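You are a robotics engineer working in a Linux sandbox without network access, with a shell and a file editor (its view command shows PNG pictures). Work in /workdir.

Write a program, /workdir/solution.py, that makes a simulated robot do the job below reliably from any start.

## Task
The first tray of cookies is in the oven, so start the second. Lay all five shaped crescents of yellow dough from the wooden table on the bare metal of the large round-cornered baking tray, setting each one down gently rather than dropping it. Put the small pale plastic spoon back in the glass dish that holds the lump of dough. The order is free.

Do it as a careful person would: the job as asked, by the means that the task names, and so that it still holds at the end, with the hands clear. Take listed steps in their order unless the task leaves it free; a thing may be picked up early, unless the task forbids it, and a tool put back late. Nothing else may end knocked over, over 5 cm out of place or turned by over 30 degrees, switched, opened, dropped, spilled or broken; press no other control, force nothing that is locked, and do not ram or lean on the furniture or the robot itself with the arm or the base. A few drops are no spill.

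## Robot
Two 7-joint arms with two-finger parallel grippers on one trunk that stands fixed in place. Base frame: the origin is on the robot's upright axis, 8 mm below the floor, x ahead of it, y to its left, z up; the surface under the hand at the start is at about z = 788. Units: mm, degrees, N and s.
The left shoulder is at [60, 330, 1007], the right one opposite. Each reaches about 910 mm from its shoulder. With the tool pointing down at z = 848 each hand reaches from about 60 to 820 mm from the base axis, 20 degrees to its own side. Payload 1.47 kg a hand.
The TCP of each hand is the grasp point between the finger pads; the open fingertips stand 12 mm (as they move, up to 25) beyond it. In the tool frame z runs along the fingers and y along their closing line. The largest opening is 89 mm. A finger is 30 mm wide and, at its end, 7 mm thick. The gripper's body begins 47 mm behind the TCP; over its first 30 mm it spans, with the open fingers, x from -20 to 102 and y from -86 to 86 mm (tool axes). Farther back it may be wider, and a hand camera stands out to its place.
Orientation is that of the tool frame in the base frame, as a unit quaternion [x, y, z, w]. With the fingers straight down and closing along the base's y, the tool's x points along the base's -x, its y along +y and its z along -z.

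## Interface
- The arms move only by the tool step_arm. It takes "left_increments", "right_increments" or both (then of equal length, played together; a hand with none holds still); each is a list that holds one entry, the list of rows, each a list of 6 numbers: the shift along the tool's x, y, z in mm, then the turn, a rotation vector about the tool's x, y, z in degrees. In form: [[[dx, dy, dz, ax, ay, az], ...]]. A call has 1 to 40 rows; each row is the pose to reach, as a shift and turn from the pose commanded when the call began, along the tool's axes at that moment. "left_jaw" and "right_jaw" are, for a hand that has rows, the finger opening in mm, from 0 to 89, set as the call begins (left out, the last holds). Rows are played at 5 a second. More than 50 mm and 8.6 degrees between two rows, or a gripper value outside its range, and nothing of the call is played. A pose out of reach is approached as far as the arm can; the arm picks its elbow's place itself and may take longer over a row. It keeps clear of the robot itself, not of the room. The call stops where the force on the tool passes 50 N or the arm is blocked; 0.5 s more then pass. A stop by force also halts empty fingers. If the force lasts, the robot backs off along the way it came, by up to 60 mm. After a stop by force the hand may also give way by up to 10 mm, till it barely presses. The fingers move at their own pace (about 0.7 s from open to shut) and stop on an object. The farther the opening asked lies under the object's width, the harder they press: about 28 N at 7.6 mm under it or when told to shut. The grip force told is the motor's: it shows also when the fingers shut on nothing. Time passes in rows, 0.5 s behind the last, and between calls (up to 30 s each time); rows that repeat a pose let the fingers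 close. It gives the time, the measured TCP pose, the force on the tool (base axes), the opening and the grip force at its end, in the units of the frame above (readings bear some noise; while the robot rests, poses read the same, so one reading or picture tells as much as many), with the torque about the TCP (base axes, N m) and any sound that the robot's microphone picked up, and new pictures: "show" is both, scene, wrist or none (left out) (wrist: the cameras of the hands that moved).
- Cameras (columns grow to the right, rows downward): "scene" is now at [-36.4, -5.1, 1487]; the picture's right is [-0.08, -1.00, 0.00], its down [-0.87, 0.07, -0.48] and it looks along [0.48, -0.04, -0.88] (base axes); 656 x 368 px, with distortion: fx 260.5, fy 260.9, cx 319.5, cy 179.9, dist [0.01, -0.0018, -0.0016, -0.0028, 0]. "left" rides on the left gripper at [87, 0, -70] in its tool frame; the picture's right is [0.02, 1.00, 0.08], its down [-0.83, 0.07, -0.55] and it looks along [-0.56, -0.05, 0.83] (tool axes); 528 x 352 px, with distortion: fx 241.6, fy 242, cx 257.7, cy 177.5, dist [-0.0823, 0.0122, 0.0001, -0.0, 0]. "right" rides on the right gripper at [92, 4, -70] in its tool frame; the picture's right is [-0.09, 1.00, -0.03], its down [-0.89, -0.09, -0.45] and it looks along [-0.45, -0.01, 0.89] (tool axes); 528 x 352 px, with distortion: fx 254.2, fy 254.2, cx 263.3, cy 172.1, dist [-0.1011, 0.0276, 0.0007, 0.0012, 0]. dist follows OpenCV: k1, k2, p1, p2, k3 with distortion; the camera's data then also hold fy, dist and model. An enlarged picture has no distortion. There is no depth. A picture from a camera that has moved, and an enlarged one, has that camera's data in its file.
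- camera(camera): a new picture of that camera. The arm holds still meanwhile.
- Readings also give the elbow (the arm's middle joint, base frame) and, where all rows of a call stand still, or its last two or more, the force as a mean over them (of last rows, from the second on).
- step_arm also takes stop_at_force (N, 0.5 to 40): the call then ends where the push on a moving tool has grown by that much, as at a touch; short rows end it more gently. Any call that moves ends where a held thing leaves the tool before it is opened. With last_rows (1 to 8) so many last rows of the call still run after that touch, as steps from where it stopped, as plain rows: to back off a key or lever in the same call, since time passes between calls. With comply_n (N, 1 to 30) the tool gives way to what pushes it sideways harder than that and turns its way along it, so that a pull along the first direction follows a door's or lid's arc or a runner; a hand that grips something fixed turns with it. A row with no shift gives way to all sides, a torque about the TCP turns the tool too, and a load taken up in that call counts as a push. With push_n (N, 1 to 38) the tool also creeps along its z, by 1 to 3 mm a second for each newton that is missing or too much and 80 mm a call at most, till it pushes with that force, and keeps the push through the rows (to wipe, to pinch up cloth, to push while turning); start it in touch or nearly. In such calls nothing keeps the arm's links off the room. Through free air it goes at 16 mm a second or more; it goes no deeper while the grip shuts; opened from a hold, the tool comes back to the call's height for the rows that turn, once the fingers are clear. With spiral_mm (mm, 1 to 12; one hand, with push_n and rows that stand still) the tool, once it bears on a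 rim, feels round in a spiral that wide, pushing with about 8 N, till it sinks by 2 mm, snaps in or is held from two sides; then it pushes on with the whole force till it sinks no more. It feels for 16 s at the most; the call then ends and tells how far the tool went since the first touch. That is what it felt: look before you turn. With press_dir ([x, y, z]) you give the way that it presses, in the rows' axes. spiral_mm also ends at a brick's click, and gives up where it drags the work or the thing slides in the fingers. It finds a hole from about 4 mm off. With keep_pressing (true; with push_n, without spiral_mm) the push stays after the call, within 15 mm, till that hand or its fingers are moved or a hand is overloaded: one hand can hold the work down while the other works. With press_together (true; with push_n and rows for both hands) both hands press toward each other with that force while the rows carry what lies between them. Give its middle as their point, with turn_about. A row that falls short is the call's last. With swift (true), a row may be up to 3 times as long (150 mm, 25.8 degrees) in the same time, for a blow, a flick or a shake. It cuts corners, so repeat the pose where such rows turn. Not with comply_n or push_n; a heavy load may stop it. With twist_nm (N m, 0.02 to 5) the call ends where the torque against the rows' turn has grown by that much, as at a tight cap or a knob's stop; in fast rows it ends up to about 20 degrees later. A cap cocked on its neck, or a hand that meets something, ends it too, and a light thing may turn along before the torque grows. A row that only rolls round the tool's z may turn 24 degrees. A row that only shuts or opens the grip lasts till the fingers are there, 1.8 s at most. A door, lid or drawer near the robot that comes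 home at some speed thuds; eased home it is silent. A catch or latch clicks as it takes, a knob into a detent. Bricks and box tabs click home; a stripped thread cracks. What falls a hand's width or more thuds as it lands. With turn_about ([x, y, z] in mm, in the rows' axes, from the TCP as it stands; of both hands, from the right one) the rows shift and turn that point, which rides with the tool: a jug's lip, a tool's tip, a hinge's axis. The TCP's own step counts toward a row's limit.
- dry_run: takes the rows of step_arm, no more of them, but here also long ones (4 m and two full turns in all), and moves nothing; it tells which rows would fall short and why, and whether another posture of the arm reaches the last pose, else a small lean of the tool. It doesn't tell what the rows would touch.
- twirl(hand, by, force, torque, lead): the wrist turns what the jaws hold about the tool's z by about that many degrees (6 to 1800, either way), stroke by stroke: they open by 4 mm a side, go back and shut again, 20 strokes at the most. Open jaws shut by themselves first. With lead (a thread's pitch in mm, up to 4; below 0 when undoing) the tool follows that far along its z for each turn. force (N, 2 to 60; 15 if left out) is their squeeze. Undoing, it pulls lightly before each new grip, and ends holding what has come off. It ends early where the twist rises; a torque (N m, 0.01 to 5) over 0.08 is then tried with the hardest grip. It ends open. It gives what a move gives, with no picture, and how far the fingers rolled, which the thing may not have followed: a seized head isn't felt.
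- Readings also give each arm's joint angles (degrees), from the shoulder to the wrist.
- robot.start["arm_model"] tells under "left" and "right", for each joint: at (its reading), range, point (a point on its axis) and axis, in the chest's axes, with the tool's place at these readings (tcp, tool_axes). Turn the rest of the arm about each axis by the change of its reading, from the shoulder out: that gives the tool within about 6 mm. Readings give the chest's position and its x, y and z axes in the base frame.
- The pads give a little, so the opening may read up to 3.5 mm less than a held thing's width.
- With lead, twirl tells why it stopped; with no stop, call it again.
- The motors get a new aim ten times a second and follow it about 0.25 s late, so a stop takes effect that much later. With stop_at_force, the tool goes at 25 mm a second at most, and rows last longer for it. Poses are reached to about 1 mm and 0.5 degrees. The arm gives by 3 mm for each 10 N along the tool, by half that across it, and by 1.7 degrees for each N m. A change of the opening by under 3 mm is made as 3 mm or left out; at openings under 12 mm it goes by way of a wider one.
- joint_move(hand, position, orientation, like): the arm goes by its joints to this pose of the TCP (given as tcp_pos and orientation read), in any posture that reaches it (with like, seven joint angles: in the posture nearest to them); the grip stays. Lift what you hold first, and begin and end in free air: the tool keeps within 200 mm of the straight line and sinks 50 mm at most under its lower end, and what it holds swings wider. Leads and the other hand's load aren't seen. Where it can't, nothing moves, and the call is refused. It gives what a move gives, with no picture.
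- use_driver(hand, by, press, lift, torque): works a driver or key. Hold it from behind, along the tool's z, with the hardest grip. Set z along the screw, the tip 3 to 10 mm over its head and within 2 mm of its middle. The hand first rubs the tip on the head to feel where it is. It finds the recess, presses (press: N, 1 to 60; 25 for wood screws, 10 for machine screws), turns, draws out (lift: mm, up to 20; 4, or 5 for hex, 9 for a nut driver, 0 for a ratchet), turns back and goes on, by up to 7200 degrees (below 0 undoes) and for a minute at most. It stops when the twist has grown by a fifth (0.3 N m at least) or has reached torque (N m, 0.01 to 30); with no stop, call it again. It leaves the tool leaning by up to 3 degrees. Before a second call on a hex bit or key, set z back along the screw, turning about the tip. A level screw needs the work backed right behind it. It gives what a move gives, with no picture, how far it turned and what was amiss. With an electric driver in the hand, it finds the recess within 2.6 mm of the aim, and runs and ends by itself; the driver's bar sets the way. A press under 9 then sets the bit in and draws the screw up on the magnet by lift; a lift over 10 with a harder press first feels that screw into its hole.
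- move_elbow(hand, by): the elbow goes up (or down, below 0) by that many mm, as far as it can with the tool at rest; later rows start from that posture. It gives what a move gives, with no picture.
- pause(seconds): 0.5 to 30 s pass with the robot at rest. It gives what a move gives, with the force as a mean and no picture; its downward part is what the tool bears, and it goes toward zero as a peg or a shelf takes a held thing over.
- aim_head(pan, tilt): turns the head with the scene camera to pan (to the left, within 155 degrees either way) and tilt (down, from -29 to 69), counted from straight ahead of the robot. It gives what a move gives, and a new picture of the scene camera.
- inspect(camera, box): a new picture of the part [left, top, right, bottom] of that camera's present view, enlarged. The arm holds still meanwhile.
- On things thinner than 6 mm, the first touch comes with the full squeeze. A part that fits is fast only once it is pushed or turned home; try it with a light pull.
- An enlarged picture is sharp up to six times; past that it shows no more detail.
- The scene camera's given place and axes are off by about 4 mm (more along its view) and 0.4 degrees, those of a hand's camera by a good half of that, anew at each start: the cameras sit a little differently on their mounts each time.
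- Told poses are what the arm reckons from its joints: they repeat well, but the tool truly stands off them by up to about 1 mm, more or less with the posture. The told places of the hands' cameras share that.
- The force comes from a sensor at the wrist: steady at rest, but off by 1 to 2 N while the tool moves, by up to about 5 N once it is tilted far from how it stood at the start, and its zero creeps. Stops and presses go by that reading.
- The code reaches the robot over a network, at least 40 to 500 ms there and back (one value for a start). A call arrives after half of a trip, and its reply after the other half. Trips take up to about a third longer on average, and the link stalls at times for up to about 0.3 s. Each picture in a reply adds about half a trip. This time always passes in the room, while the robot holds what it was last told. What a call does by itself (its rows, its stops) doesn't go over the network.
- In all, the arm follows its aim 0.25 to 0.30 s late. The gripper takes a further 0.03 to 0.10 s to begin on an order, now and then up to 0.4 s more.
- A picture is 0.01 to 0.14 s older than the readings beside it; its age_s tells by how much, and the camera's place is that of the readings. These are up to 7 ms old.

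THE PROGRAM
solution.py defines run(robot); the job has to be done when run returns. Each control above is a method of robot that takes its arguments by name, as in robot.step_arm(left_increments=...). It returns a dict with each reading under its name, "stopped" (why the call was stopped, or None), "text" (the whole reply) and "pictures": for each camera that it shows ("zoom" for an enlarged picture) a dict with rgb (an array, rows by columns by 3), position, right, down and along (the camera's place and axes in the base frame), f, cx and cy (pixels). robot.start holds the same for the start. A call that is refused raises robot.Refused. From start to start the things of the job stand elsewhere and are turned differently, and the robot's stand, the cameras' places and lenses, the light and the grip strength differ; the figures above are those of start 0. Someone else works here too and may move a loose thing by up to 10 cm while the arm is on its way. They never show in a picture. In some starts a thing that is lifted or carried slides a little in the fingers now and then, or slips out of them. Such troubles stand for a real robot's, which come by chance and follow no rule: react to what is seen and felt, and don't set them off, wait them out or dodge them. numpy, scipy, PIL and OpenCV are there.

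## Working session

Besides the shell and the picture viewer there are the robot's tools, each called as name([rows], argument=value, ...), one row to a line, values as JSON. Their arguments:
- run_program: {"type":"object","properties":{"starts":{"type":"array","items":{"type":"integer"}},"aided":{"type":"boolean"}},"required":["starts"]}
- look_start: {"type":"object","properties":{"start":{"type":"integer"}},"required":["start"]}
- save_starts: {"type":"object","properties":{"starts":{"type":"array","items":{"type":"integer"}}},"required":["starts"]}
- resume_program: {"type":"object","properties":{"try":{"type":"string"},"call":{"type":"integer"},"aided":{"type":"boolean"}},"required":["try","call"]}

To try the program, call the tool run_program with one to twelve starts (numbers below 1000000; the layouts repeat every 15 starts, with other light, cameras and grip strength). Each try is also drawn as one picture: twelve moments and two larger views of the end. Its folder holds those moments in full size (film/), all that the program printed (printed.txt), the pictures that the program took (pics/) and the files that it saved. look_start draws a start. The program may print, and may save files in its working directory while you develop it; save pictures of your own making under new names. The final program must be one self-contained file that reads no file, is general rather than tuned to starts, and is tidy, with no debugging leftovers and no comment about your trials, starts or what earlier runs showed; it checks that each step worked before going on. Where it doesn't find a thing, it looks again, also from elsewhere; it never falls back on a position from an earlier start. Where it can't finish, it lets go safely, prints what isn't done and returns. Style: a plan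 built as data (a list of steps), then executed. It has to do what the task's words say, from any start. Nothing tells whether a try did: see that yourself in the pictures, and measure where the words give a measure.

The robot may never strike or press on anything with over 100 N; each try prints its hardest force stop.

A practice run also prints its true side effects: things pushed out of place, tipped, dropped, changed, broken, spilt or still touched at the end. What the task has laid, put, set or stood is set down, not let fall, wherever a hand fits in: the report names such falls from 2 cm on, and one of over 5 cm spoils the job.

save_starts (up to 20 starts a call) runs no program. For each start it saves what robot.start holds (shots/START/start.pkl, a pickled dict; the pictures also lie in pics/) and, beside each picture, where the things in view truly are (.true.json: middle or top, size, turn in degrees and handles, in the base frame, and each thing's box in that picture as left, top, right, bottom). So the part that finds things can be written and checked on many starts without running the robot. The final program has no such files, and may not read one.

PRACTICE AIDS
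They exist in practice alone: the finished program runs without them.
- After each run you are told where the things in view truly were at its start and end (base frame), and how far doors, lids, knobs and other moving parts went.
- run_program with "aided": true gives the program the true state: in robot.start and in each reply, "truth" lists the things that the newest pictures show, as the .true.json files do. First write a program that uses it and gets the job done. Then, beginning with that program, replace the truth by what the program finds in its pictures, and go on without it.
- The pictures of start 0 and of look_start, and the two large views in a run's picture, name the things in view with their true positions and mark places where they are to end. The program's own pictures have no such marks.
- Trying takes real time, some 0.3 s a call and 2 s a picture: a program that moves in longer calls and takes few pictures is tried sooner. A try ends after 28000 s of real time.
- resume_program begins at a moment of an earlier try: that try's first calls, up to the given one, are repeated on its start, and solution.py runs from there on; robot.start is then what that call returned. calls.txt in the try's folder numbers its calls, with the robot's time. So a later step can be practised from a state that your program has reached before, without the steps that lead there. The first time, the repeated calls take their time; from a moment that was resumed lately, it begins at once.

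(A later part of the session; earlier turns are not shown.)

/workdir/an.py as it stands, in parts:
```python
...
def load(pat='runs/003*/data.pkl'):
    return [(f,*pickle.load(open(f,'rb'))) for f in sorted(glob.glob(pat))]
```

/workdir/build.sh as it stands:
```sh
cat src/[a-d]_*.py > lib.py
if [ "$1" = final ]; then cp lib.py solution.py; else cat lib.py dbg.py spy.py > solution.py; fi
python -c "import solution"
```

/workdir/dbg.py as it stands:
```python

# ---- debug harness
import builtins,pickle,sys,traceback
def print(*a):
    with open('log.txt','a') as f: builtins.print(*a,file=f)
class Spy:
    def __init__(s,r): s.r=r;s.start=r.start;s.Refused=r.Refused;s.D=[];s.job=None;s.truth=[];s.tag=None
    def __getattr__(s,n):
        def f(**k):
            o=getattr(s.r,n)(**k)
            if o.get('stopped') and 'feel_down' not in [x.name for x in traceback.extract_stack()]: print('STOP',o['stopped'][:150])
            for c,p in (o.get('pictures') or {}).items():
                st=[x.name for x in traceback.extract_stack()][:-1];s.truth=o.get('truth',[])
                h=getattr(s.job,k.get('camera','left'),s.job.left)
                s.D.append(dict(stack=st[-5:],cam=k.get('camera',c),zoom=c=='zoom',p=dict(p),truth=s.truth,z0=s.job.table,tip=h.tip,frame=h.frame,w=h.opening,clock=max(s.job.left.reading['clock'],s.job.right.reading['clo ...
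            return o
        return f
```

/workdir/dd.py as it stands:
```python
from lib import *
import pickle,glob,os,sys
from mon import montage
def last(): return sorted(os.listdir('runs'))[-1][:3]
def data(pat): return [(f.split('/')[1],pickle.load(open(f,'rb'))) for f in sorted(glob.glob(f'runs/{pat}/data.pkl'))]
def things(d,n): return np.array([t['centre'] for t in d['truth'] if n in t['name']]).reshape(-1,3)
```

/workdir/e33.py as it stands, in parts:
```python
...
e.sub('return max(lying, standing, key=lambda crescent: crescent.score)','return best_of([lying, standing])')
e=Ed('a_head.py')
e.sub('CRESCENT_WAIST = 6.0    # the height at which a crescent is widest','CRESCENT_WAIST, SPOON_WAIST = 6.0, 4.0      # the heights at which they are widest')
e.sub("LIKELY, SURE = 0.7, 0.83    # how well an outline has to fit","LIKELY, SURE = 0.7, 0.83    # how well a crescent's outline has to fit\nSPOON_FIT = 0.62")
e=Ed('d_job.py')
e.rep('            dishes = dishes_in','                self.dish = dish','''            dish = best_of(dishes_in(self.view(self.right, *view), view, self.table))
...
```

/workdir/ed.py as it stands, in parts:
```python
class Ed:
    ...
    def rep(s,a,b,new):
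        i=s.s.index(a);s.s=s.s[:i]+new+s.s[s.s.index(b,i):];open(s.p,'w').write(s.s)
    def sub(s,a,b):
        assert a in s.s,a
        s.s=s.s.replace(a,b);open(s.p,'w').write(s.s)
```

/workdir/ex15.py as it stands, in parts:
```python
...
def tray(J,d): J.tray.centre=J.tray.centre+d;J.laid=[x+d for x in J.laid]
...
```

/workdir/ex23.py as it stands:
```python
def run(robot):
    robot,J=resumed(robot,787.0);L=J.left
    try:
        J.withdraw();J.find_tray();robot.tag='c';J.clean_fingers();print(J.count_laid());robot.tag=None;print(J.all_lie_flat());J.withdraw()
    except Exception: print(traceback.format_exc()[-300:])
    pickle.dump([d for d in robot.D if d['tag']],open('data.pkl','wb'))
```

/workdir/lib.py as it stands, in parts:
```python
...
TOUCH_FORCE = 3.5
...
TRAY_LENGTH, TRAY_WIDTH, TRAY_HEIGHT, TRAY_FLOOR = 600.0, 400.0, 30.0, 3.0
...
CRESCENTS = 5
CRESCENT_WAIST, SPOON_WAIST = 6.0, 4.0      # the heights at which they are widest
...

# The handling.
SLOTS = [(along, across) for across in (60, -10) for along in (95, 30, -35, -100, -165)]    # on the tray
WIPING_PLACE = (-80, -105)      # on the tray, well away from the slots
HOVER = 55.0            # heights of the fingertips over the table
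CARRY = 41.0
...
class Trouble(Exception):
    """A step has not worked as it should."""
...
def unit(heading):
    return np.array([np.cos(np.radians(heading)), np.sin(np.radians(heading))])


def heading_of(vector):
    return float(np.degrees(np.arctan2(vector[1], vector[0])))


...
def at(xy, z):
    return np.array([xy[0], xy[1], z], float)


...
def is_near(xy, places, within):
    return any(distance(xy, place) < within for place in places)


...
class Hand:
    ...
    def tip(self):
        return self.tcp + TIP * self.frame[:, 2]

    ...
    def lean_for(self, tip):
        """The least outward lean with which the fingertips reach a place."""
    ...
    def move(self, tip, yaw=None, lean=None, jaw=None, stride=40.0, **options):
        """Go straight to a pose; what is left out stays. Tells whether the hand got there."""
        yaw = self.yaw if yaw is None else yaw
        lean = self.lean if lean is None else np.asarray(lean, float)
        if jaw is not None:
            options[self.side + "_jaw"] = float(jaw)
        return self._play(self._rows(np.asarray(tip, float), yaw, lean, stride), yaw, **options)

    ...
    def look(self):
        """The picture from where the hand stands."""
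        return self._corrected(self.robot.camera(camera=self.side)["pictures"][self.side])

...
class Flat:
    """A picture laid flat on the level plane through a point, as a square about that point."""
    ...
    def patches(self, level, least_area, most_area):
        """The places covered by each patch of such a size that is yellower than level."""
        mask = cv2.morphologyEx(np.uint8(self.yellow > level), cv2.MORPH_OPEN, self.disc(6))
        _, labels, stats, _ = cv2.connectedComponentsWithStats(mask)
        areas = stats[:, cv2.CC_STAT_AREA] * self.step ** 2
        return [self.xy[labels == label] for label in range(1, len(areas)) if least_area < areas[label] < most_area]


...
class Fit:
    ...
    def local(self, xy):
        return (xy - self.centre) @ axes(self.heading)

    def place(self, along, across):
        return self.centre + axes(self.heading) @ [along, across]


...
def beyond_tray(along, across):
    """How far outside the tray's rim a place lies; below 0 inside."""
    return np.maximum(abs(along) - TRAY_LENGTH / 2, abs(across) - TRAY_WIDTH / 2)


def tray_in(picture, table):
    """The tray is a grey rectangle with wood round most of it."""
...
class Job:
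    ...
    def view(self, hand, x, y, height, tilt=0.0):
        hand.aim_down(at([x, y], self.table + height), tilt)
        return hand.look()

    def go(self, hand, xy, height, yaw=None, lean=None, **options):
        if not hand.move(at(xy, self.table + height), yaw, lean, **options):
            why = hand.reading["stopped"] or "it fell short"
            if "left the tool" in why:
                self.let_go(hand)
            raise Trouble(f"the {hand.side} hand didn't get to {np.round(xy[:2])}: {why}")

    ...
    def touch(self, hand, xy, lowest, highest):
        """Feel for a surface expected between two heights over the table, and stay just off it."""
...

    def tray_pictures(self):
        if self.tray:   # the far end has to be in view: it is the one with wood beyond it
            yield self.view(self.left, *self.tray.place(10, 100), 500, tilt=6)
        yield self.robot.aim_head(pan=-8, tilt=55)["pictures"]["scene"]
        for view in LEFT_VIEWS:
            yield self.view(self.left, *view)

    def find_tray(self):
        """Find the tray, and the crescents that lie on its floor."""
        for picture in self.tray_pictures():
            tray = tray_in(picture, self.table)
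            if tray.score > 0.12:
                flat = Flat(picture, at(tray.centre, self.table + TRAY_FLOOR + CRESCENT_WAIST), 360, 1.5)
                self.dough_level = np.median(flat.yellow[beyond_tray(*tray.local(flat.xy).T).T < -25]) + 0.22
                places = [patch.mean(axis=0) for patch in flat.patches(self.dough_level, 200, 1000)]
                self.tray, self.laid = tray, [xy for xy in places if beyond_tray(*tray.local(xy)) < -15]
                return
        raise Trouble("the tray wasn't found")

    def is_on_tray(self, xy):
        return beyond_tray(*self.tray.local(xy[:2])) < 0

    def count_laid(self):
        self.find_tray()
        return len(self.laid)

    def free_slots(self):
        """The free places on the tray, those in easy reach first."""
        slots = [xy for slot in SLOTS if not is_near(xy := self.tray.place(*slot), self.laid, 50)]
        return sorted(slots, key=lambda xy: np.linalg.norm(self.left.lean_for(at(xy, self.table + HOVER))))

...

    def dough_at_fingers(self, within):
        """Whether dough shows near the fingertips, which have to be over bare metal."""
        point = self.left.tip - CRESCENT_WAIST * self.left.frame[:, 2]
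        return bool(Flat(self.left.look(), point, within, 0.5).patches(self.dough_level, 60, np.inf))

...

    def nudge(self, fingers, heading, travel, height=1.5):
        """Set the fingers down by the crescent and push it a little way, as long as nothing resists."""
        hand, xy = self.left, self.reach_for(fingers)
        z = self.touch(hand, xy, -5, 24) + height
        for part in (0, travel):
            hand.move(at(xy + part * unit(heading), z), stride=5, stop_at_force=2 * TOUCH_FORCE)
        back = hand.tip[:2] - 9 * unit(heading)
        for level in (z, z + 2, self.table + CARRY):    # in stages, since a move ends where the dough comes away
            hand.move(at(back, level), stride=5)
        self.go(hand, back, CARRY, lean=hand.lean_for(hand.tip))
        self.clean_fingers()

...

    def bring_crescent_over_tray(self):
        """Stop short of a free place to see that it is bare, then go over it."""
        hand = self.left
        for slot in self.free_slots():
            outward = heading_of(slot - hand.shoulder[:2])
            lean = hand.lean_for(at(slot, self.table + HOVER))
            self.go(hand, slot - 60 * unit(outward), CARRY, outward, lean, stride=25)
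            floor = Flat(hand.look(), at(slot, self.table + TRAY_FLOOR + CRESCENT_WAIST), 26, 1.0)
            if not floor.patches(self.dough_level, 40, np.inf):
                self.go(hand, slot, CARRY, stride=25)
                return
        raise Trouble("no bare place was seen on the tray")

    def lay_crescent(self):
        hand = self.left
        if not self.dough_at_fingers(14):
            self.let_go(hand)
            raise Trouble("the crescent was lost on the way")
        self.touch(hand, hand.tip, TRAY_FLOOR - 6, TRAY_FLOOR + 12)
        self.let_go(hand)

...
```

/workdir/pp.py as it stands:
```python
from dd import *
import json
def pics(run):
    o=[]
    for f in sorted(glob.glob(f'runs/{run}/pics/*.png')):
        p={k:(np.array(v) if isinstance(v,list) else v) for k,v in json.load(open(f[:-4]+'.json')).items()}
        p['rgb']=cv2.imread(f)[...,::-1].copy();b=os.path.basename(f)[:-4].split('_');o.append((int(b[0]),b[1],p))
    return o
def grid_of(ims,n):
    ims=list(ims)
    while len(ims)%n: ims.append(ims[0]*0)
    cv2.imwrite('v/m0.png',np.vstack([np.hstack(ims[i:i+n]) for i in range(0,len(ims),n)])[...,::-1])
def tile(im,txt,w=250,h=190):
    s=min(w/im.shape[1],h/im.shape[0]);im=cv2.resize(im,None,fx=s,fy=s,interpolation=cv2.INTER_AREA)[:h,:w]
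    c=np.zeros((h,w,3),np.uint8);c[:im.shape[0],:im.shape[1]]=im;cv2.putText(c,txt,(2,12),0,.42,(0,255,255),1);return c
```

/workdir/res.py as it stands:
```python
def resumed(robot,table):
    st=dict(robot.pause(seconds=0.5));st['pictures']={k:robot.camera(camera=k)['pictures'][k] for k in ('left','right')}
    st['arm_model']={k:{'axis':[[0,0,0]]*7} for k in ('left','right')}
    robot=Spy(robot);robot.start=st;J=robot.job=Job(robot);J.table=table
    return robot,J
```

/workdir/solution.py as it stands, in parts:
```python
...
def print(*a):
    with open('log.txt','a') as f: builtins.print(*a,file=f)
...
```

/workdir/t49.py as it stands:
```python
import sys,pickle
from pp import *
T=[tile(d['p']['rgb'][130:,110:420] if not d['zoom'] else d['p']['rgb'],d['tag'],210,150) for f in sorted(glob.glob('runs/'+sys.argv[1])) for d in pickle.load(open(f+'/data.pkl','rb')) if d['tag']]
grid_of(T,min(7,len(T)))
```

View /workdir/v/m0.png

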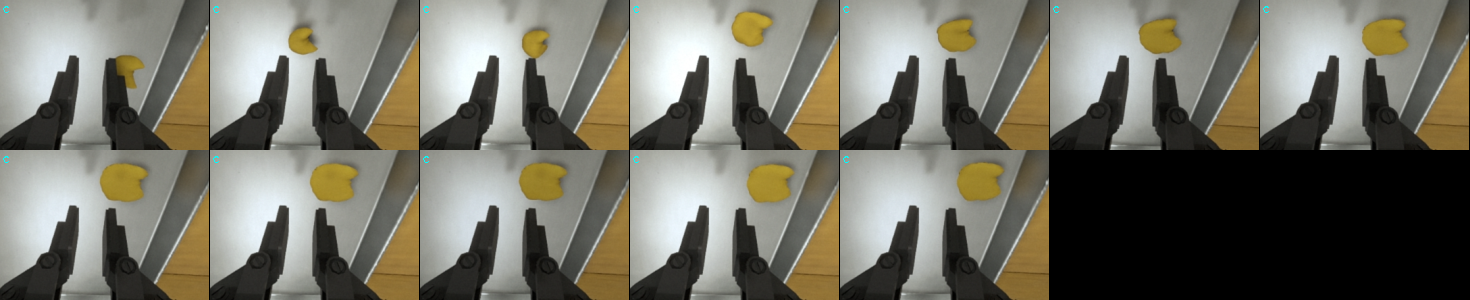

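```bash
cd /workdir && python - <<'EOF'
from ed import Ed
e=Ed('a_head.py')
e.rep("# The handling.","HOVER = 55.0",'''# Places on the tray, along and across it.
SLOTS = [(along, across) for across in (60, -10) for along in (95, 30, -35, -100, -165)]
BACKDROPS = [(-80, -90), (-105, -90)]       # against which the fingers are looked at
WIPING_PLACES = [(-140, -105), (-30, -105)]

# The handling.
''')
e=Ed('d_job.py')
e.rep("    def dough_at_fingers","    def nudge(",'''    def go_over_bare_metal(self, places, room):
        """Stop short of each place till one is seen to have so much room about it, then go over that."""
        hand = self.left
        for xy in places:
            outward = heading_of(xy - hand.shoulder[:2])
            lean = hand.lean_for(at(xy, self.table + HOVER))
            self.go(hand, xy - (1.4 * room + 24) * unit(outward), CARRY, outward, lean, stride=25)
            floor = Flat(hand.look(), at(xy, self.table + TRAY_FLOOR + CRESCENT_WAIST), room, 1.0)
            if not floor.patches(self.dough_level, 40, np.inf):
                self.go(hand, xy, CARRY, stride=25)
                return
        raise Trouble("no bare place was seen on the tray")

    def dough_at_fingers(self, within):
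        """The patches of dough that show about the fingertips, each as its place from these."""
        point = self.left.tip - CRESCENT_WAIST * self.left.frame[:, 2]
        flat = Flat(self.left.look(), point, within, 0.5)
        return [patch.mean(axis=0) - point[:2] for patch in flat.patches(self.dough_level, 60, np.inf)]

    def dough_clings(self):
        """Whether dough keeps its place at the fingers while these move over the tray."""
        places = [self.tray.place(*place) for place in BACKDROPS]
        lean = self.left.lean_for(at(places[0], self.table + HOVER))
        seen = []
        for xy in places:
            self.go(self.left, xy, CARRY, 0.0, lean, jaw=35, stride=25)
            seen = [patch for patch in self.dough_at_fingers(48) if not seen or is_near(patch, seen, 4)]
            if not seen:
                return False
        return True

    def clean_fingers(self):
        """A crescent may cling to a finger. Look for it before the hand rises, and wipe it off on the tray."""
        hand = self.left
        for turn in 2 * (90, -90, 0, 180):
            if not self.dough_clings():
                return
            self.go_over_bare_metal([self.tray.place(*place) for place in WIPING_PLACES], 55)
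            z = self.touch(hand, hand.tip, TRAY_FLOOR - 6, TRAY_FLOOR + 20)
            hand.move(at(hand.tip[:2] + 25 * unit(hand.yaw + turn), z + 1), stride=5, stop_at_force=2 * TOUCH_FORCE)
            hand.move(at(hand.tip, self.table + CARRY), stride=8)
        raise Trouble("dough still clings to the fingers")

''')
e.rep("    def bring_crescent_over_tray","    def lay_crescent",'''    def bring_crescent_over_tray(self):
        self.go_over_bare_metal(self.free_slots(), 26)

''')
EOF
sed -i "s/dough_at_fingers/dough_clings/" spy.py; sh build.sh final; awk 'length>120' solution.py; cat lib.py dbg.py res.py ex23.py > solution.py
```

```text
(no output)
```

resume_program(try="037_start418", call=246)

```text
start 418: the program ran to its end; ended at 541 s after 72 calls; force stops 0; side effects: none; picture: runs/042_start418/film.png
truly, at the start (base frame, mm): dough crescent middle [562.0, 162.0, 793.0]; round-cornered baking tray middle [594.0, -132.0, 802.0], turned -92.0 degrees; dough crescent middle [460.0, 231.0, 793.0]; dough crescent middle [812.0, 135.0, 793.0]; dough crescent middle [764.0, 198.0, 793.0]; dough crescent middle [329.0, 169.0, 793.0]; plastic spoon middle [288.0, -369.0, 789.0], turned -33.0 degrees; glass dish middle [662.0, -554.0, 809.0], turned -57.0 degrees
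truly, at the end (base frame, mm): dough crescent middle [564.0, -73.0, 796.0]; round-cornered baking tray middle [594.0, -132.0, 802.0], turned -92.0 degrees; dough crescent middle [623.0, -71.0, 796.0]; dough crescent middle [408.0, -235.0, 796.0]; dough crescent middle [429.0, -63.0, 796.0]; dough crescent middle [494.0, -67.0, 796.0]; plastic spoon middle [633.0, -530.0, 803.0], turned 55.0 degrees; glass dish middle [662.0, -554.0, 809.0], turned -57.0 degrees; dough bit middle [629.0, -543.0, 797.0]; dough bit middle [660.0, -528.0, 796.0]; dough lump middle [680.0, -572.0, 807.0]; mixer speed slider middle [609.0, -795.0, 941.0], slid to 0.0 (shut 0.0, open 24.0)
truly, parts that move: mixer speed slider slides from 0 (shut) to 24 (open) mm: 0 at the start, 0 to 0 on the way, 0 at the end
```

```bash
cd /workdir && cat runs/042*/log.txt; python t49.py '042*'; sh build.sh
```

```text
4
True
```

View /workdir/v/m0.png

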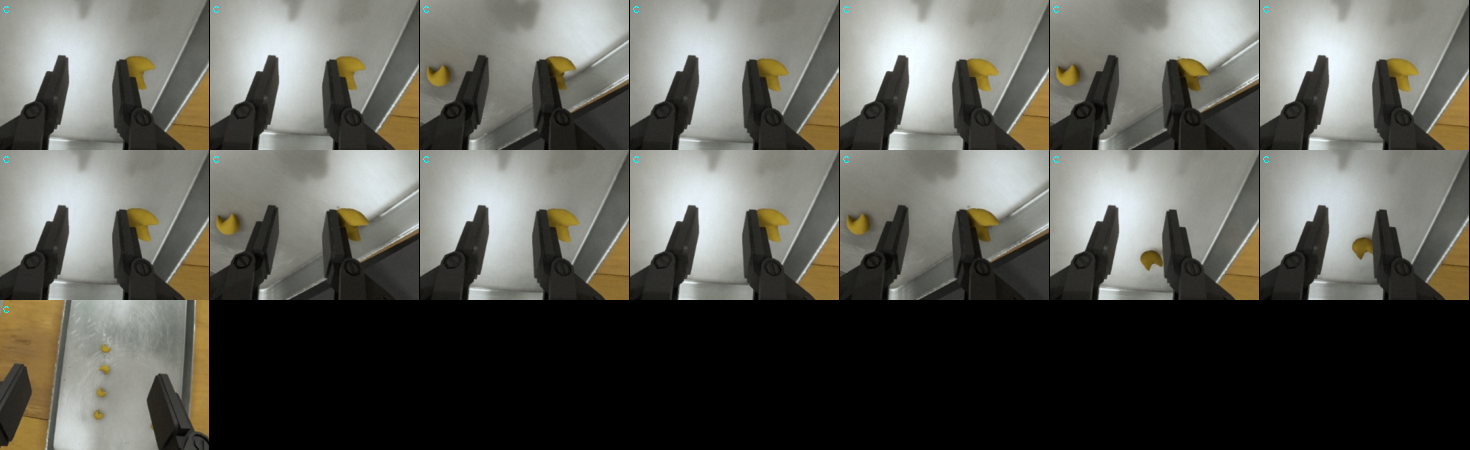

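```bash
cd /workdir && python - <<'EOF'
from ed import Ed
e=Ed('d_job.py')
e.rep("    def find_tray(self):","    def is_on_tray",'''    def tray_floor(self, picture):
        return Flat(picture, at(self.tray.centre, self.table + TRAY_FLOOR + CRESCENT_WAIST), 360, 1.5)

    def note_laid(self, floor):
        places = [patch.mean(axis=0) for patch in floor.patches(self.dough_level, 200, 1000)]
        self.laid += [xy for xy in places if beyond_tray(*self.tray.local(xy)) < -15 and not is_near(xy, self.laid, 22)]

    def find_tray(self):
        """Find the tray, and the crescents that lie on its floor."""
        for picture in self.tray_pictures():
            tray = tray_in(picture, self.table)
            if tray.score > 0.12:
                self.tray, self.laid = tray, []
                floor = self.tray_floor(picture)
                self.dough_level = np.median(floor.yellow[beyond_tray(*tray.local(floor.xy).T).T < -25]) + 0.22
                self.note_laid(floor)
                return
        raise Trouble("the tray wasn't found")

''')
e.sub('''        self.find_tray()
        return len(self.laid)
''','''        self.find_tray()
        if len(self.laid) < CRESCENTS:      # the fingers hide some of the near end, unless the camera tilts back
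            self.note_laid(self.tray_floor(self.view_tray(tilt=-25)))
        return len(self.laid)
''')
e.sub('''    def tray_pictures(self):''','''    def view_tray(self, tilt):
        return self.view(self.left, *self.tray.place(10, 100), 500, tilt)

    def tray_pictures(self):''')
e.sub("yield self.view(self.left, *self.tray.place(10, 100), 500, tilt=6)","yield self.view_tray(tilt=6)")
e.sub('''        self.find_tray()
        for xy in self.laid:''','''        self.count_laid()
        for xy in self.laid:''')
EOF
sh build.sh final; awk 'length>120' solution.py; cat lib.py dbg.py res.py ex23.py > solution.py
```

```text
(no output)
```

resume_program(try="037_start418", call=246)

```text
start 418: the program ran to its end; ended at 554 s after 78 calls; force stops 0; side effects: none; picture: runs/043_start418/film.png
truly, at the start (base frame, mm): dough crescent middle [562.0, 162.0, 793.0]; round-cornered baking tray middle [594.0, -132.0, 802.0], turned -92.0 degrees; dough crescent middle [460.0, 231.0, 793.0]; dough crescent middle [812.0, 135.0, 793.0]; dough crescent middle [764.0, 198.0, 793.0]; dough crescent middle [329.0, 169.0, 793.0]; plastic spoon middle [288.0, -369.0, 789.0], turned -33.0 degrees; glass dish middle [662.0, -554.0, 809.0], turned -57.0 degrees
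truly, at the end (base frame, mm): dough crescent middle [564.0, -73.0, 796.0]; round-cornered baking tray middle [594.0, -132.0, 802.0], turned -92.0 degrees; dough crescent middle [623.0, -71.0, 796.0]; dough crescent middle [407.0, -237.0, 796.0]; dough crescent middle [429.0, -63.0, 796.0]; dough crescent middle [494.0, -67.0, 796.0]; plastic spoon middle [633.0, -530.0, 803.0], turned 55.0 degrees; glass dish middle [662.0, -554.0, 809.0], turned -57.0 degrees; dough bit middle [629.0, -543.0, 797.0]; dough bit middle [660.0, -528.0, 796.0]; dough lump middle [680.0, -572.0, 807.0]; mixer speed slider middle [609.0, -795.0, 941.0], slid to 0.0 (shut 0.0, open 24.0)
truly, parts that move: mixer speed slider slides from 0 (shut) to 24 (open) mm: 0 at the start, 0 to 0 on the way, 0 at the end
```

```bash
cd /workdir && R=$(ls runs | tail -1); echo $R; cat runs/$R/log.txt; python - <<EOF
import pickle
from pp import *
D=[d for d in pickle.load(open('runs/$R/data.pkl','rb')) if d['tag']][-3:]
grid_of([tile(d['p']['rgb'],str(d['p']['position'].round()),420,280) for d in D],3)
EOF
sh build.sh final
```

```text
043_start418
5
True
```

View /workdir/v/m0.png

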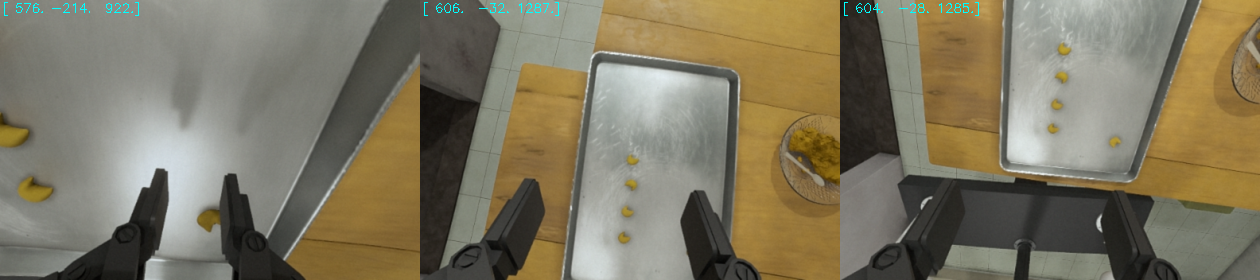

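```bash
cd /workdir && cmp solution.py lib.py && python -c "print([s%15 for s in (523,7048,48013,908,6113,1209,52014,726,1504,1620,1801,1922)])"
```

```text
[13, 13, 13, 8, 8, 9, 9, 6, 4, 0, 1, 2]
```

run_program(starts=[523,7048,48013,908,6113,1209,52014,726,1504,1620,1801,1922])

```text
start 523: the program ran to its end; ended at 442 s after 284 calls; force stops 0; side effects: none; picture: runs/044_start523/film.png
truly, at the start (base frame, mm): dough crescent middle [562.0, 162.0, 793.0]; round-cornered baking tray middle [594.0, -132.0, 802.0], turned -92.0 degrees; dough crescent middle [460.0, 231.0, 793.0]; dough crescent middle [812.0, 135.0, 793.0]; dough crescent middle [764.0, 198.0, 793.0]; dough crescent middle [329.0, 169.0, 793.0]; plastic spoon middle [288.0, -369.0, 789.0], turned -33.0 degrees; glass dish middle [662.0, -554.0, 809.0], turned -57.0 degrees
truly, at the end (base frame, mm): dough crescent middle [570.0, -74.0, 796.0]; round-cornered baking tray middle [594.0, -132.0, 802.0], turned -92.0 degrees; dough crescent middle [628.0, -76.0, 796.0]; dough crescent middle [564.0, -140.0, 796.0]; dough crescent middle [435.0, -69.0, 796.0]; dough crescent middle [499.0, -69.0, 796.0]; plastic spoon middle [640.0, -535.0, 801.0], turned 51.0 degrees; glass dish middle [662.0, -554.0, 809.0], turned -57.0 degrees; dough bit middle [629.0, -543.0, 797.0]; dough bit middle [660.0, -528.0, 796.0]; dough lump middle [680.0, -572.0, 807.0]; mixer speed slider middle [609.0, -795.0, 941.0], slid to 0.0 (shut 0.0, open 24.0)
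truly, parts that move: mixer speed slider slides from 0 (shut) to 24 (open) mm: 0 at the start, 0 to 0 on the way, 0 at the end; left mixer spindle turns from 0 (shut) to 360 (open) degrees: 0 at the start, 0 to 0 on the way, 0 at the end
All done.

start 7048: the program ran to its end; ended at 515 s after 285 calls; force stops 0; side effects: none; picture: runs/044_start7048/film.png
truly, at the start (base frame, mm): dough crescent middle [562.0, 162.0, 793.0]; round-cornered baking tray middle [594.0, -132.0, 802.0], turned -92.0 degrees; dough crescent middle [460.0, 231.0, 793.0]; dough crescent middle [812.0, 135.0, 793.0]; dough crescent middle [764.0, 198.0, 793.0]; dough crescent middle [329.0, 169.0, 793.0]; plastic spoon middle [288.0, -369.0, 789.0], turned -33.0 degrees; glass dish middle [662.0, -554.0, 809.0], turned -57.0 degrees
truly, at the end (base frame, mm): dough crescent middle [566.0, -74.0, 796.0]; round-cornered baking tray middle [594.0, -132.0, 802.0], turned -92.0 degrees; dough crescent middle [626.0, -75.0, 796.0]; dough crescent middle [560.0, -141.0, 796.0]; dough crescent middle [432.0, -67.0, 796.0]; dough crescent middle [497.0, -70.0, 796.0]; plastic spoon middle [634.0, -529.0, 803.0], turned 56.0 degrees; glass dish middle [662.0, -554.0, 809.0], turned -57.0 degrees; dough bit middle [629.0, -543.0, 797.0]; dough bit middle [660.0, -528.0, 796.0]; dough lump middle [680.0, -572.0, 807.0]; mixer speed slider middle [609.0, -795.0, 941.0], slid to 0.0 (shut 0.0, open 24.0)
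truly, parts that move: mixer speed slider slides from 0 (shut) to 24 (open) mm: 0 at the start, 0 to 0 on the way, 0 at the end; left mixer spindle turns from 0 (shut) to 360 (open) degrees: 0 at the start, 0 to 0 on the way, 0 at the end
All done.

start 48013: the program ran to its end; ended at 448 s after 284 calls; force stops 0; side effects: none; picture: runs/044_start48013/film.png
truly, at the start (base frame, mm): dough crescent middle [562.0, 162.0, 793.0]; round-cornered baking tray middle [594.0, -132.0, 802.0], turned -92.0 degrees; dough crescent middle [460.0, 231.0, 793.0]; dough crescent middle [812.0, 135.0, 793.0]; dough crescent middle [764.0, 198.0, 793.0]; dough crescent middle [329.0, 169.0, 793.0]; plastic spoon middle [288.0, -369.0, 789.0], turned -33.0 degrees; glass dish middle [662.0, -554.0, 809.0], turned -57.0 degrees
truly, at the end (base frame, mm): dough crescent middle [569.0, -72.0, 796.0]; round-cornered baking tray middle [594.0, -132.0, 802.0], turned -92.0 degrees; dough crescent middle [625.0, -71.0, 796.0]; dough crescent middle [562.0, -138.0, 796.0]; dough crescent middle [431.0, -65.0, 796.0]; dough crescent middle [508.0, -49.0, 796.0]; plastic spoon middle [632.0, -530.0, 803.0], turned 56.0 degrees; glass dish middle [662.0, -554.0, 809.0], turned -57.0 degrees; dough bit middle [629.0, -543.0, 797.0]; dough bit middle [660.0, -528.0, 796.0]; dough lump middle [680.0, -572.0, 807.0]; mixer speed slider middle [609.0, -795.0, 941.0], slid to 0.0 (shut 0.0, open 24.0)
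truly, parts that move: mixer speed slider slides from 0 (shut) to 24 (open) mm: 0 at the start, 0 to 0 on the way, 0 at the end; left mixer spindle turns from 0 (shut) to 360 (open) degrees: 0 at the start, 0 to 0 on the way, 0 at the end
All done.

start 908: the program ran to its end; ended at 456 s after 301 calls; force stops 0; side effects: none; picture: runs/044_start908/film.png
truly, at the start (base frame, mm): dough crescent middle [467.0, 244.0, 778.0]; round-cornered baking tray middle [637.0, -124.0, 788.0], turned -90.0 degrees; dough crescent middle [585.0, 166.0, 778.0]; dough crescent middle [791.0, 165.0, 778.0]; dough crescent middle [787.0, 216.0, 778.0]; dough crescent middle [445.0, 183.0, 778.0]; plastic spoon middle [400.0, -514.0, 775.0], turned 50.0 degrees; glass dish middle [649.0, -492.0, 794.0], turned 16.0 degrees; dough bit middle [622.0, -486.0, 782.0]; dough lump middle [671.0, -479.0, 792.0]
truly, at the end (base frame, mm): dough crescent middle [549.0, -68.0, 781.0]; round-cornered baking tray middle [637.0, -124.0, 788.0], turned -90.0 degrees; dough crescent middle [622.0, -43.0, 781.0]; dough crescent middle [477.0, -134.0, 781.0]; dough crescent middle [548.0, -136.0, 781.0]; dough crescent middle [484.0, -67.0, 781.0]; plastic spoon middle [622.0, -513.0, 787.0], turned -53.0 degrees; glass dish middle [649.0, -492.0, 794.0], turned 16.0 degrees; dough bit middle [622.0, -486.0, 782.0]; dough lump middle [671.0, -479.0, 792.0]; dough bit middle [628.0, -520.0, 783.0]; mixer speed slider middle [678.0, -785.0, 927.0], slid to 0.0 (shut 0.0, open 24.0)
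truly, parts that move: mixer speed slider slides from 0 (shut) to 24 (open) mm: 0 at the start, 0 to 0 on the way, 0 at the end
All done.

start 6113: the program ran to its end; ended at 582 s after 300 calls; force stops 0; side effects: none; picture: runs/044_start6113/film.png
truly, at the start (base frame, mm): dough crescent middle [467.0, 244.0, 778.0]; round-cornered baking tray middle [637.0, -124.0, 788.0], turned -90.0 degrees; dough crescent middle [585.0, 166.0, 778.0]; dough crescent middle [791.0, 165.0, 778.0]; dough crescent middle [787.0, 216.0, 778.0]; dough crescent middle [445.0, 183.0, 778.0]; plastic spoon middle [400.0, -514.0, 775.0], turned 50.0 degrees; glass dish middle [649.0, -492.0, 794.0], turned 16.0 degrees
truly, at the end (base frame, mm): dough crescent middle [539.0, -78.0, 781.0]; round-cornered baking tray middle [637.0, -124.0, 788.0], turned -90.0 degrees; dough crescent middle [602.0, -63.0, 781.0]; dough crescent middle [476.0, -131.0, 781.0]; dough crescent middle [545.0, -135.0, 781.0]; dough crescent middle [481.0, -65.0, 781.0]; plastic spoon middle [626.0, -511.0, 787.0], turned -54.0 degrees; glass dish middle [649.0, -492.0, 794.0], turned 16.0 degrees; dough bit middle [622.0, -486.0, 782.0]; dough lump middle [671.0, -479.0, 792.0]; dough bit middle [628.0, -520.0, 783.0]; mixer speed slider middle [678.0, -785.0, 927.0], slid to 0.0 (shut 0.0, open 24.0)
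truly, parts that move: mixer speed slider slides from 0 (shut) to 24 (open) mm: 0 at the start, 0 to 0 on the way, 0 at the end
All done.

start 1209: the program ran to its end; ended at 547 s after 273 calls; force stops 0; side effects: none; picture: runs/044_start1209/film.png
truly, at the start (base frame, mm): dough crescent middle [525.0, 248.0, 788.0]; round-cornered baking tray middle [596.0, -155.0, 797.0], turned -92.0 degrees; dough crescent middle [626.0, 170.0, 788.0]; dough crescent middle [812.0, 116.0, 788.0]; dough crescent middle [666.0, 84.0, 788.0]; dough crescent middle [354.0, 193.0, 788.0]; plastic spoon middle [335.0, -653.0, 784.0], turned 92.0 degrees; glass dish middle [560.0, -520.0, 804.0], turned -101.0 degrees; dough bit middle [545.0, -488.0, 792.0]; dough bit middle [577.0, -499.0, 791.0]
truly, at the end (base frame, mm): dough crescent middle [499.0, -87.0, 791.0]; round-cornered baking tray middle [596.0, -155.0, 797.0], turned -92.0 degrees; dough crescent middle [565.0, -89.0, 791.0]; dough crescent middle [500.0, -156.0, 791.0]; dough crescent middle [441.0, -88.0, 791.0]; dough crescent middle [564.0, -159.0, 791.0]; plastic spoon middle [555.0, -493.0, 796.0], turned -170.0 degrees; glass dish middle [560.0, -520.0, 804.0], turned -101.0 degrees; dough bit middle [545.0, -488.0, 792.0]; dough lump middle [561.0, -545.0, 802.0]; dough bit middle [577.0, -499.0, 791.0]; mixer speed slider middle [612.0, -818.0, 936.0], slid to 0.0 (shut 0.0, open 24.0)
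truly, parts that move: mixer speed slider slides from 0 (shut) to 24 (open) mm: 0 at the start, 0 to 0 on the way, 0 at the end
All done.

start 52014: the program ran to its end; ended at 567 s after 272 calls; force stops 0; side effects: none; picture: runs/044_start52014/film.png
truly, at the start (base frame, mm): dough crescent middle [525.0, 248.0, 788.0]; round-cornered baking tray middle [596.0, -155.0, 797.0], turned -92.0 degrees; dough crescent middle [626.0, 170.0, 788.0]; dough crescent middle [812.0, 116.0, 788.0]; dough crescent middle [667.0, 84.0, 788.0]; dough crescent middle [354.0, 193.0, 788.0]; plastic spoon middle [335.0, -653.0, 784.0], turned 92.0 degrees; glass dish middle [560.0, -520.0, 804.0], turned -101.0 degrees
truly, at the end (base frame, mm): dough crescent middle [496.0, -90.0, 791.0]; round-cornered baking tray middle [596.0, -155.0, 797.0], turned -92.0 degrees; dough crescent middle [562.0, -93.0, 791.0]; dough crescent middle [496.0, -160.0, 791.0]; dough crescent middle [437.0, -91.0, 791.0]; dough crescent middle [560.0, -163.0, 791.0]; plastic spoon middle [552.0, -488.0, 797.0], turned -175.0 degrees; glass dish middle [560.0, -520.0, 804.0], turned -101.0 degrees; dough bit middle [545.0, -489.0, 792.0]; dough lump middle [561.0, -545.0, 802.0]; dough bit middle [577.0, -499.0, 791.0]; mixer speed slider middle [612.0, -818.0, 936.0], slid to 0.0 (shut 0.0, open 24.0)
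truly, parts that move: mixer speed slider slides from 0 (shut) to 24 (open) mm: 0 at the start, 0 to 0 on the way, 0 at the end
All done.

start 726: the program ran to its end; ended at 1524 s after 884 calls; force stops 0; side effects: crescent on the floor; crescent was dropped, not set down; picture: runs/044_start726/film.png
truly, at the start (base frame, mm): dough crescent middle [278.0, 282.0, 788.0]; round-cornered baking tray middle [567.0, -32.0, 797.0], turned -95.0 degrees; dough crescent middle [414.0, 237.0, 788.0]; dough crescent middle [763.0, 222.0, 788.0]; dough crescent middle [808.0, 346.0, 788.0]; dough crescent middle [347.0, 229.0, 788.0]; plastic spoon middle [413.0, -561.0, 784.0], turned 29.0 degrees; glass dish middle [658.0, -446.0, 804.0], turned -14.0 degrees
truly, at the end (base frame, mm): dough crescent middle [596.0, 25.0, 791.0]; round-cornered baking tray middle [567.0, -32.0, 797.0], turned -95.0 degrees; dough crescent middle [661.0, 20.0, 791.0]; dough crescent middle [467.0, 36.0, 791.0]; dough crescent middle [785.0, 407.0, 9.0]; dough crescent middle [539.0, 48.0, 791.0]; plastic spoon middle [631.0, -454.0, 796.0], turned -82.0 degrees; glass dish middle [658.0, -446.0, 804.0], turned -14.0 degrees; mixer speed slider middle [634.0, -689.0, 936.0], slid to 0.0 (shut 0.0, open 24.0); dough bit middle [626.0, -461.0, 792.0]; dough bit middle [638.0, -429.0, 791.0]; dough lump middle [683.0, -447.0, 802.0]; hand mixer middle [605.0, -691.0, 857.0], turned -88.0 degrees
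truly, parts that move: mixer speed slider slides from 0 (shut) to 24 (open) mm: 0 at the start, 0 to 0 on the way, 0 at the end
lay crescent 2 on the tray: the left hand didn't get to [ 477. -116.]: it fell short
lay crescent 5 on the tray: the crescent isn't where it was pushed to
lay crescent 5 on the tray: no crescent was found on the table
lay crescent 5 on the tray: no crescent was found on the table
lay crescent 5 on the tray: no crescent was found on the table
lay crescent 5 on the tray: no crescent was found on the table
lay crescent 5 on the tray: no crescent was found on the table
lay crescent 5 on the tray: no crescent was found on the table
lay crescent 5 on the tray: no crescent was found on the table
lay crescent 5 on the tray: no crescent was found on the table
lay crescent 5 on the tray: no crescent was found on the table
lay crescent 5 on the tray: no crescent was found on the table
lay crescent 5 on the tray: no crescent was found on the table
Not done: lay crescent 5 on the tray; see that the crescents lie flat

start 1504: the program ran to its end; ended at 429 s after 255 calls; force stops 0; side effects: none; picture: runs/044_start1504/film.png
truly, at the start (base frame, mm): dough crescent middle [536.0, 338.0, 778.0]; round-cornered baking tray middle [467.0, -20.0, 788.0], turned -84.0 degrees; dough crescent middle [659.0, 301.0, 778.0]; dough crescent middle [602.0, 314.0, 778.0]; dough crescent middle [437.0, 321.0, 778.0]; dough crescent middle [264.0, 331.0, 778.0]; plastic spoon middle [221.0, -521.0, 775.0], turned 69.0 degrees; glass dish middle [549.0, -471.0, 794.0], turned -124.0 degrees
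truly, at the end (base frame, mm): dough crescent middle [484.0, 47.0, 781.0]; round-cornered baking tray middle [467.0, -20.0, 788.0], turned -84.0 degrees; dough crescent middle [408.0, 56.0, 783.0]; dough crescent middle [360.0, 31.0, 781.0]; dough crescent middle [547.0, 64.0, 783.0]; dough crescent middle [297.0, 24.0, 781.0]; plastic spoon middle [554.0, -444.0, 786.0], turned 167.0 degrees; glass dish middle [549.0, -471.0, 794.0], turned -124.0 degrees; mixer speed slider middle [610.0, -704.0, 927.0], slid to 0.0 (shut 0.0, open 24.0); dough lump middle [540.0, -494.0, 792.0]; dough bit middle [547.0, -436.0, 783.0]; dough bit middle [573.0, -458.0, 782.0]; hand mixer middle [581.0, -706.0, 848.0], turned -88.0 degrees
truly, parts that move: mixer speed slider slides from 0 (shut) to 24 (open) mm: 0 at the start, 0 to 0 on the way, 0 at the end
All done.

start 1620: the program ran to its end; ended at 451 s after 267 calls; force stops 0; side effects: none; picture: runs/044_start1620/film.png
truly, at the start (base frame, mm): dough crescent middle [520.0, 373.0, 794.0]; round-cornered baking tray middle [607.0, 5.0, 803.0], turned -84.0 degrees; dough crescent middle [541.0, 276.0, 794.0]; dough crescent middle [751.0, 257.0, 794.0]; dough crescent middle [602.0, 291.0, 794.0]; dough crescent middle [359.0, 350.0, 794.0]; plastic spoon middle [332.0, -398.0, 790.0], turned -85.0 degrees; glass dish middle [535.0, -389.0, 810.0], turned -72.0 degrees; dough bit middle [506.0, -369.0, 798.0]; dough bit middle [539.0, -362.0, 797.0]
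truly, at the end (base frame, mm): dough crescent middle [577.0, 85.0, 797.0]; round-cornered baking tray middle [607.0, 5.0, 803.0], turned -84.0 degrees; dough crescent middle [701.0, 102.0, 797.0]; dough crescent middle [509.0, 59.0, 800.0]; dough crescent middle [634.0, 84.0, 797.0]; dough crescent middle [454.0, 69.0, 797.0]; plastic spoon middle [521.0, -364.0, 802.0], turned 37.0 degrees; glass dish middle [535.0, -389.0, 810.0], turned -72.0 degrees; dough lump middle [548.0, -410.0, 808.0]; mixer speed slider middle [721.0, -648.0, 942.0], slid to 0.0 (shut 0.0, open 24.0); dough bit middle [506.0, -369.0, 798.0]; dough bit middle [539.0, -362.0, 797.0]; hand mixer middle [692.0, -652.0, 863.0], turned -83.0 degrees
truly, parts that move: mixer speed slider slides from 0 (shut) to 24 (open) mm: 0 at the start, 0 to 0 on the way, 0 at the end
All done.

start 1801: the program ran to its end; ended at 456 s after 253 calls; force stops 0; side effects: none; picture: runs/044_start1801/film.png
truly, at the start (base frame, mm): dough crescent middle [576.0, 409.0, 785.0]; round-cornered baking tray middle [613.0, 21.0, 794.0], turned 98.0 degrees; dough crescent middle [528.0, 388.0, 785.0]; dough crescent middle [455.0, 261.0, 785.0]; dough crescent middle [710.0, 428.0, 785.0]; dough crescent middle [472.0, 375.0, 785.0]; plastic spoon middle [416.0, -414.0, 781.0], turned -32.0 degrees; glass dish middle [748.0, -378.0, 801.0], turned 77.0 degrees; dough lump middle [748.0, -353.0, 799.0]
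truly, at the end (base frame, mm): dough crescent middle [505.0, 70.0, 788.0]; round-cornered baking tray middle [613.0, 21.0, 794.0], turned 98.0 degrees; dough crescent middle [696.0, 97.0, 788.0]; dough crescent middle [631.0, 85.0, 788.0]; dough crescent middle [441.0, 61.0, 788.0]; dough crescent middle [575.0, 78.0, 788.0]; plastic spoon middle [754.0, -412.0, 794.0], turned 8.0 degrees; glass dish middle [748.0, -378.0, 801.0], turned 77.0 degrees; mixer speed slider middle [731.0, -609.0, 933.0], slid to 0.0 (shut 0.0, open 24.0); hand mixer middle [703.0, -615.0, 854.0], turned -80.0 degrees; dough bit middle [731.0, -399.0, 788.0]; dough lump middle [748.0, -353.0, 799.0]; dough bit middle [763.0, -410.0, 789.0]
truly, parts that move: mixer speed slider slides from 0 (shut) to 24 (open) mm: 0 at the start, 0 to 0 on the way, 0 at the end; left mixer spindle turns from 0 (shut) to 360 (open) degrees: 0 at the start, 0 to 0 on the way, 0 at the end
All done.

start 1922: the program ran to its end; ended at 457 s after 284 calls; force stops 0; side effects: none; picture: runs/044_start1922/film.png
truly, at the start (base frame, mm): dough crescent middle [322.0, 303.0, 791.0]; round-cornered baking tray middle [551.0, -17.0, 801.0], turned -81.0 degrees; dough crescent middle [476.0, 212.0, 791.0]; dough crescent middle [631.0, 282.0, 791.0]; dough crescent middle [719.0, 345.0, 791.0]; dough crescent middle [295.0, 243.0, 791.0]; plastic spoon middle [316.0, -455.0, 788.0], turned -91.0 degrees; glass dish middle [541.0, -422.0, 807.0], turned -80.0 degrees; dough bit middle [515.0, -398.0, 796.0]; dough bit middle [549.0, -396.0, 795.0]; dough lump middle [551.0, -445.0, 805.0]
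truly, at the end (base frame, mm): dough crescent middle [576.0, 46.0, 794.0]; round-cornered baking tray middle [551.0, -17.0, 801.0], turned -81.0 degrees; dough crescent middle [642.0, 57.0, 794.0]; dough crescent middle [377.0, 19.0, 795.0]; dough crescent middle [447.0, 27.0, 794.0]; dough crescent middle [505.0, 39.0, 794.0]; plastic spoon middle [525.0, -387.0, 802.0], turned 35.0 degrees; glass dish middle [541.0, -422.0, 807.0], turned -80.0 degrees; mixer speed slider middle [695.0, -664.0, 940.0], slid to 0.0 (shut 0.0, open 24.0); dough lump middle [551.0, -445.0, 805.0]; dough bit middle [515.0, -398.0, 796.0]; dough bit middle [549.0, -396.0, 795.0]; hand mixer middle [667.0, -670.0, 861.0], turned -80.0 degrees
truly, parts that move: mixer speed slider slides from 0 (shut) to 24 (open) mm: 0 at the start, 0 to 0 on the way, 0 at the end
lay crescent 3 on the tray: the crescent was lost on the way
All done.
```

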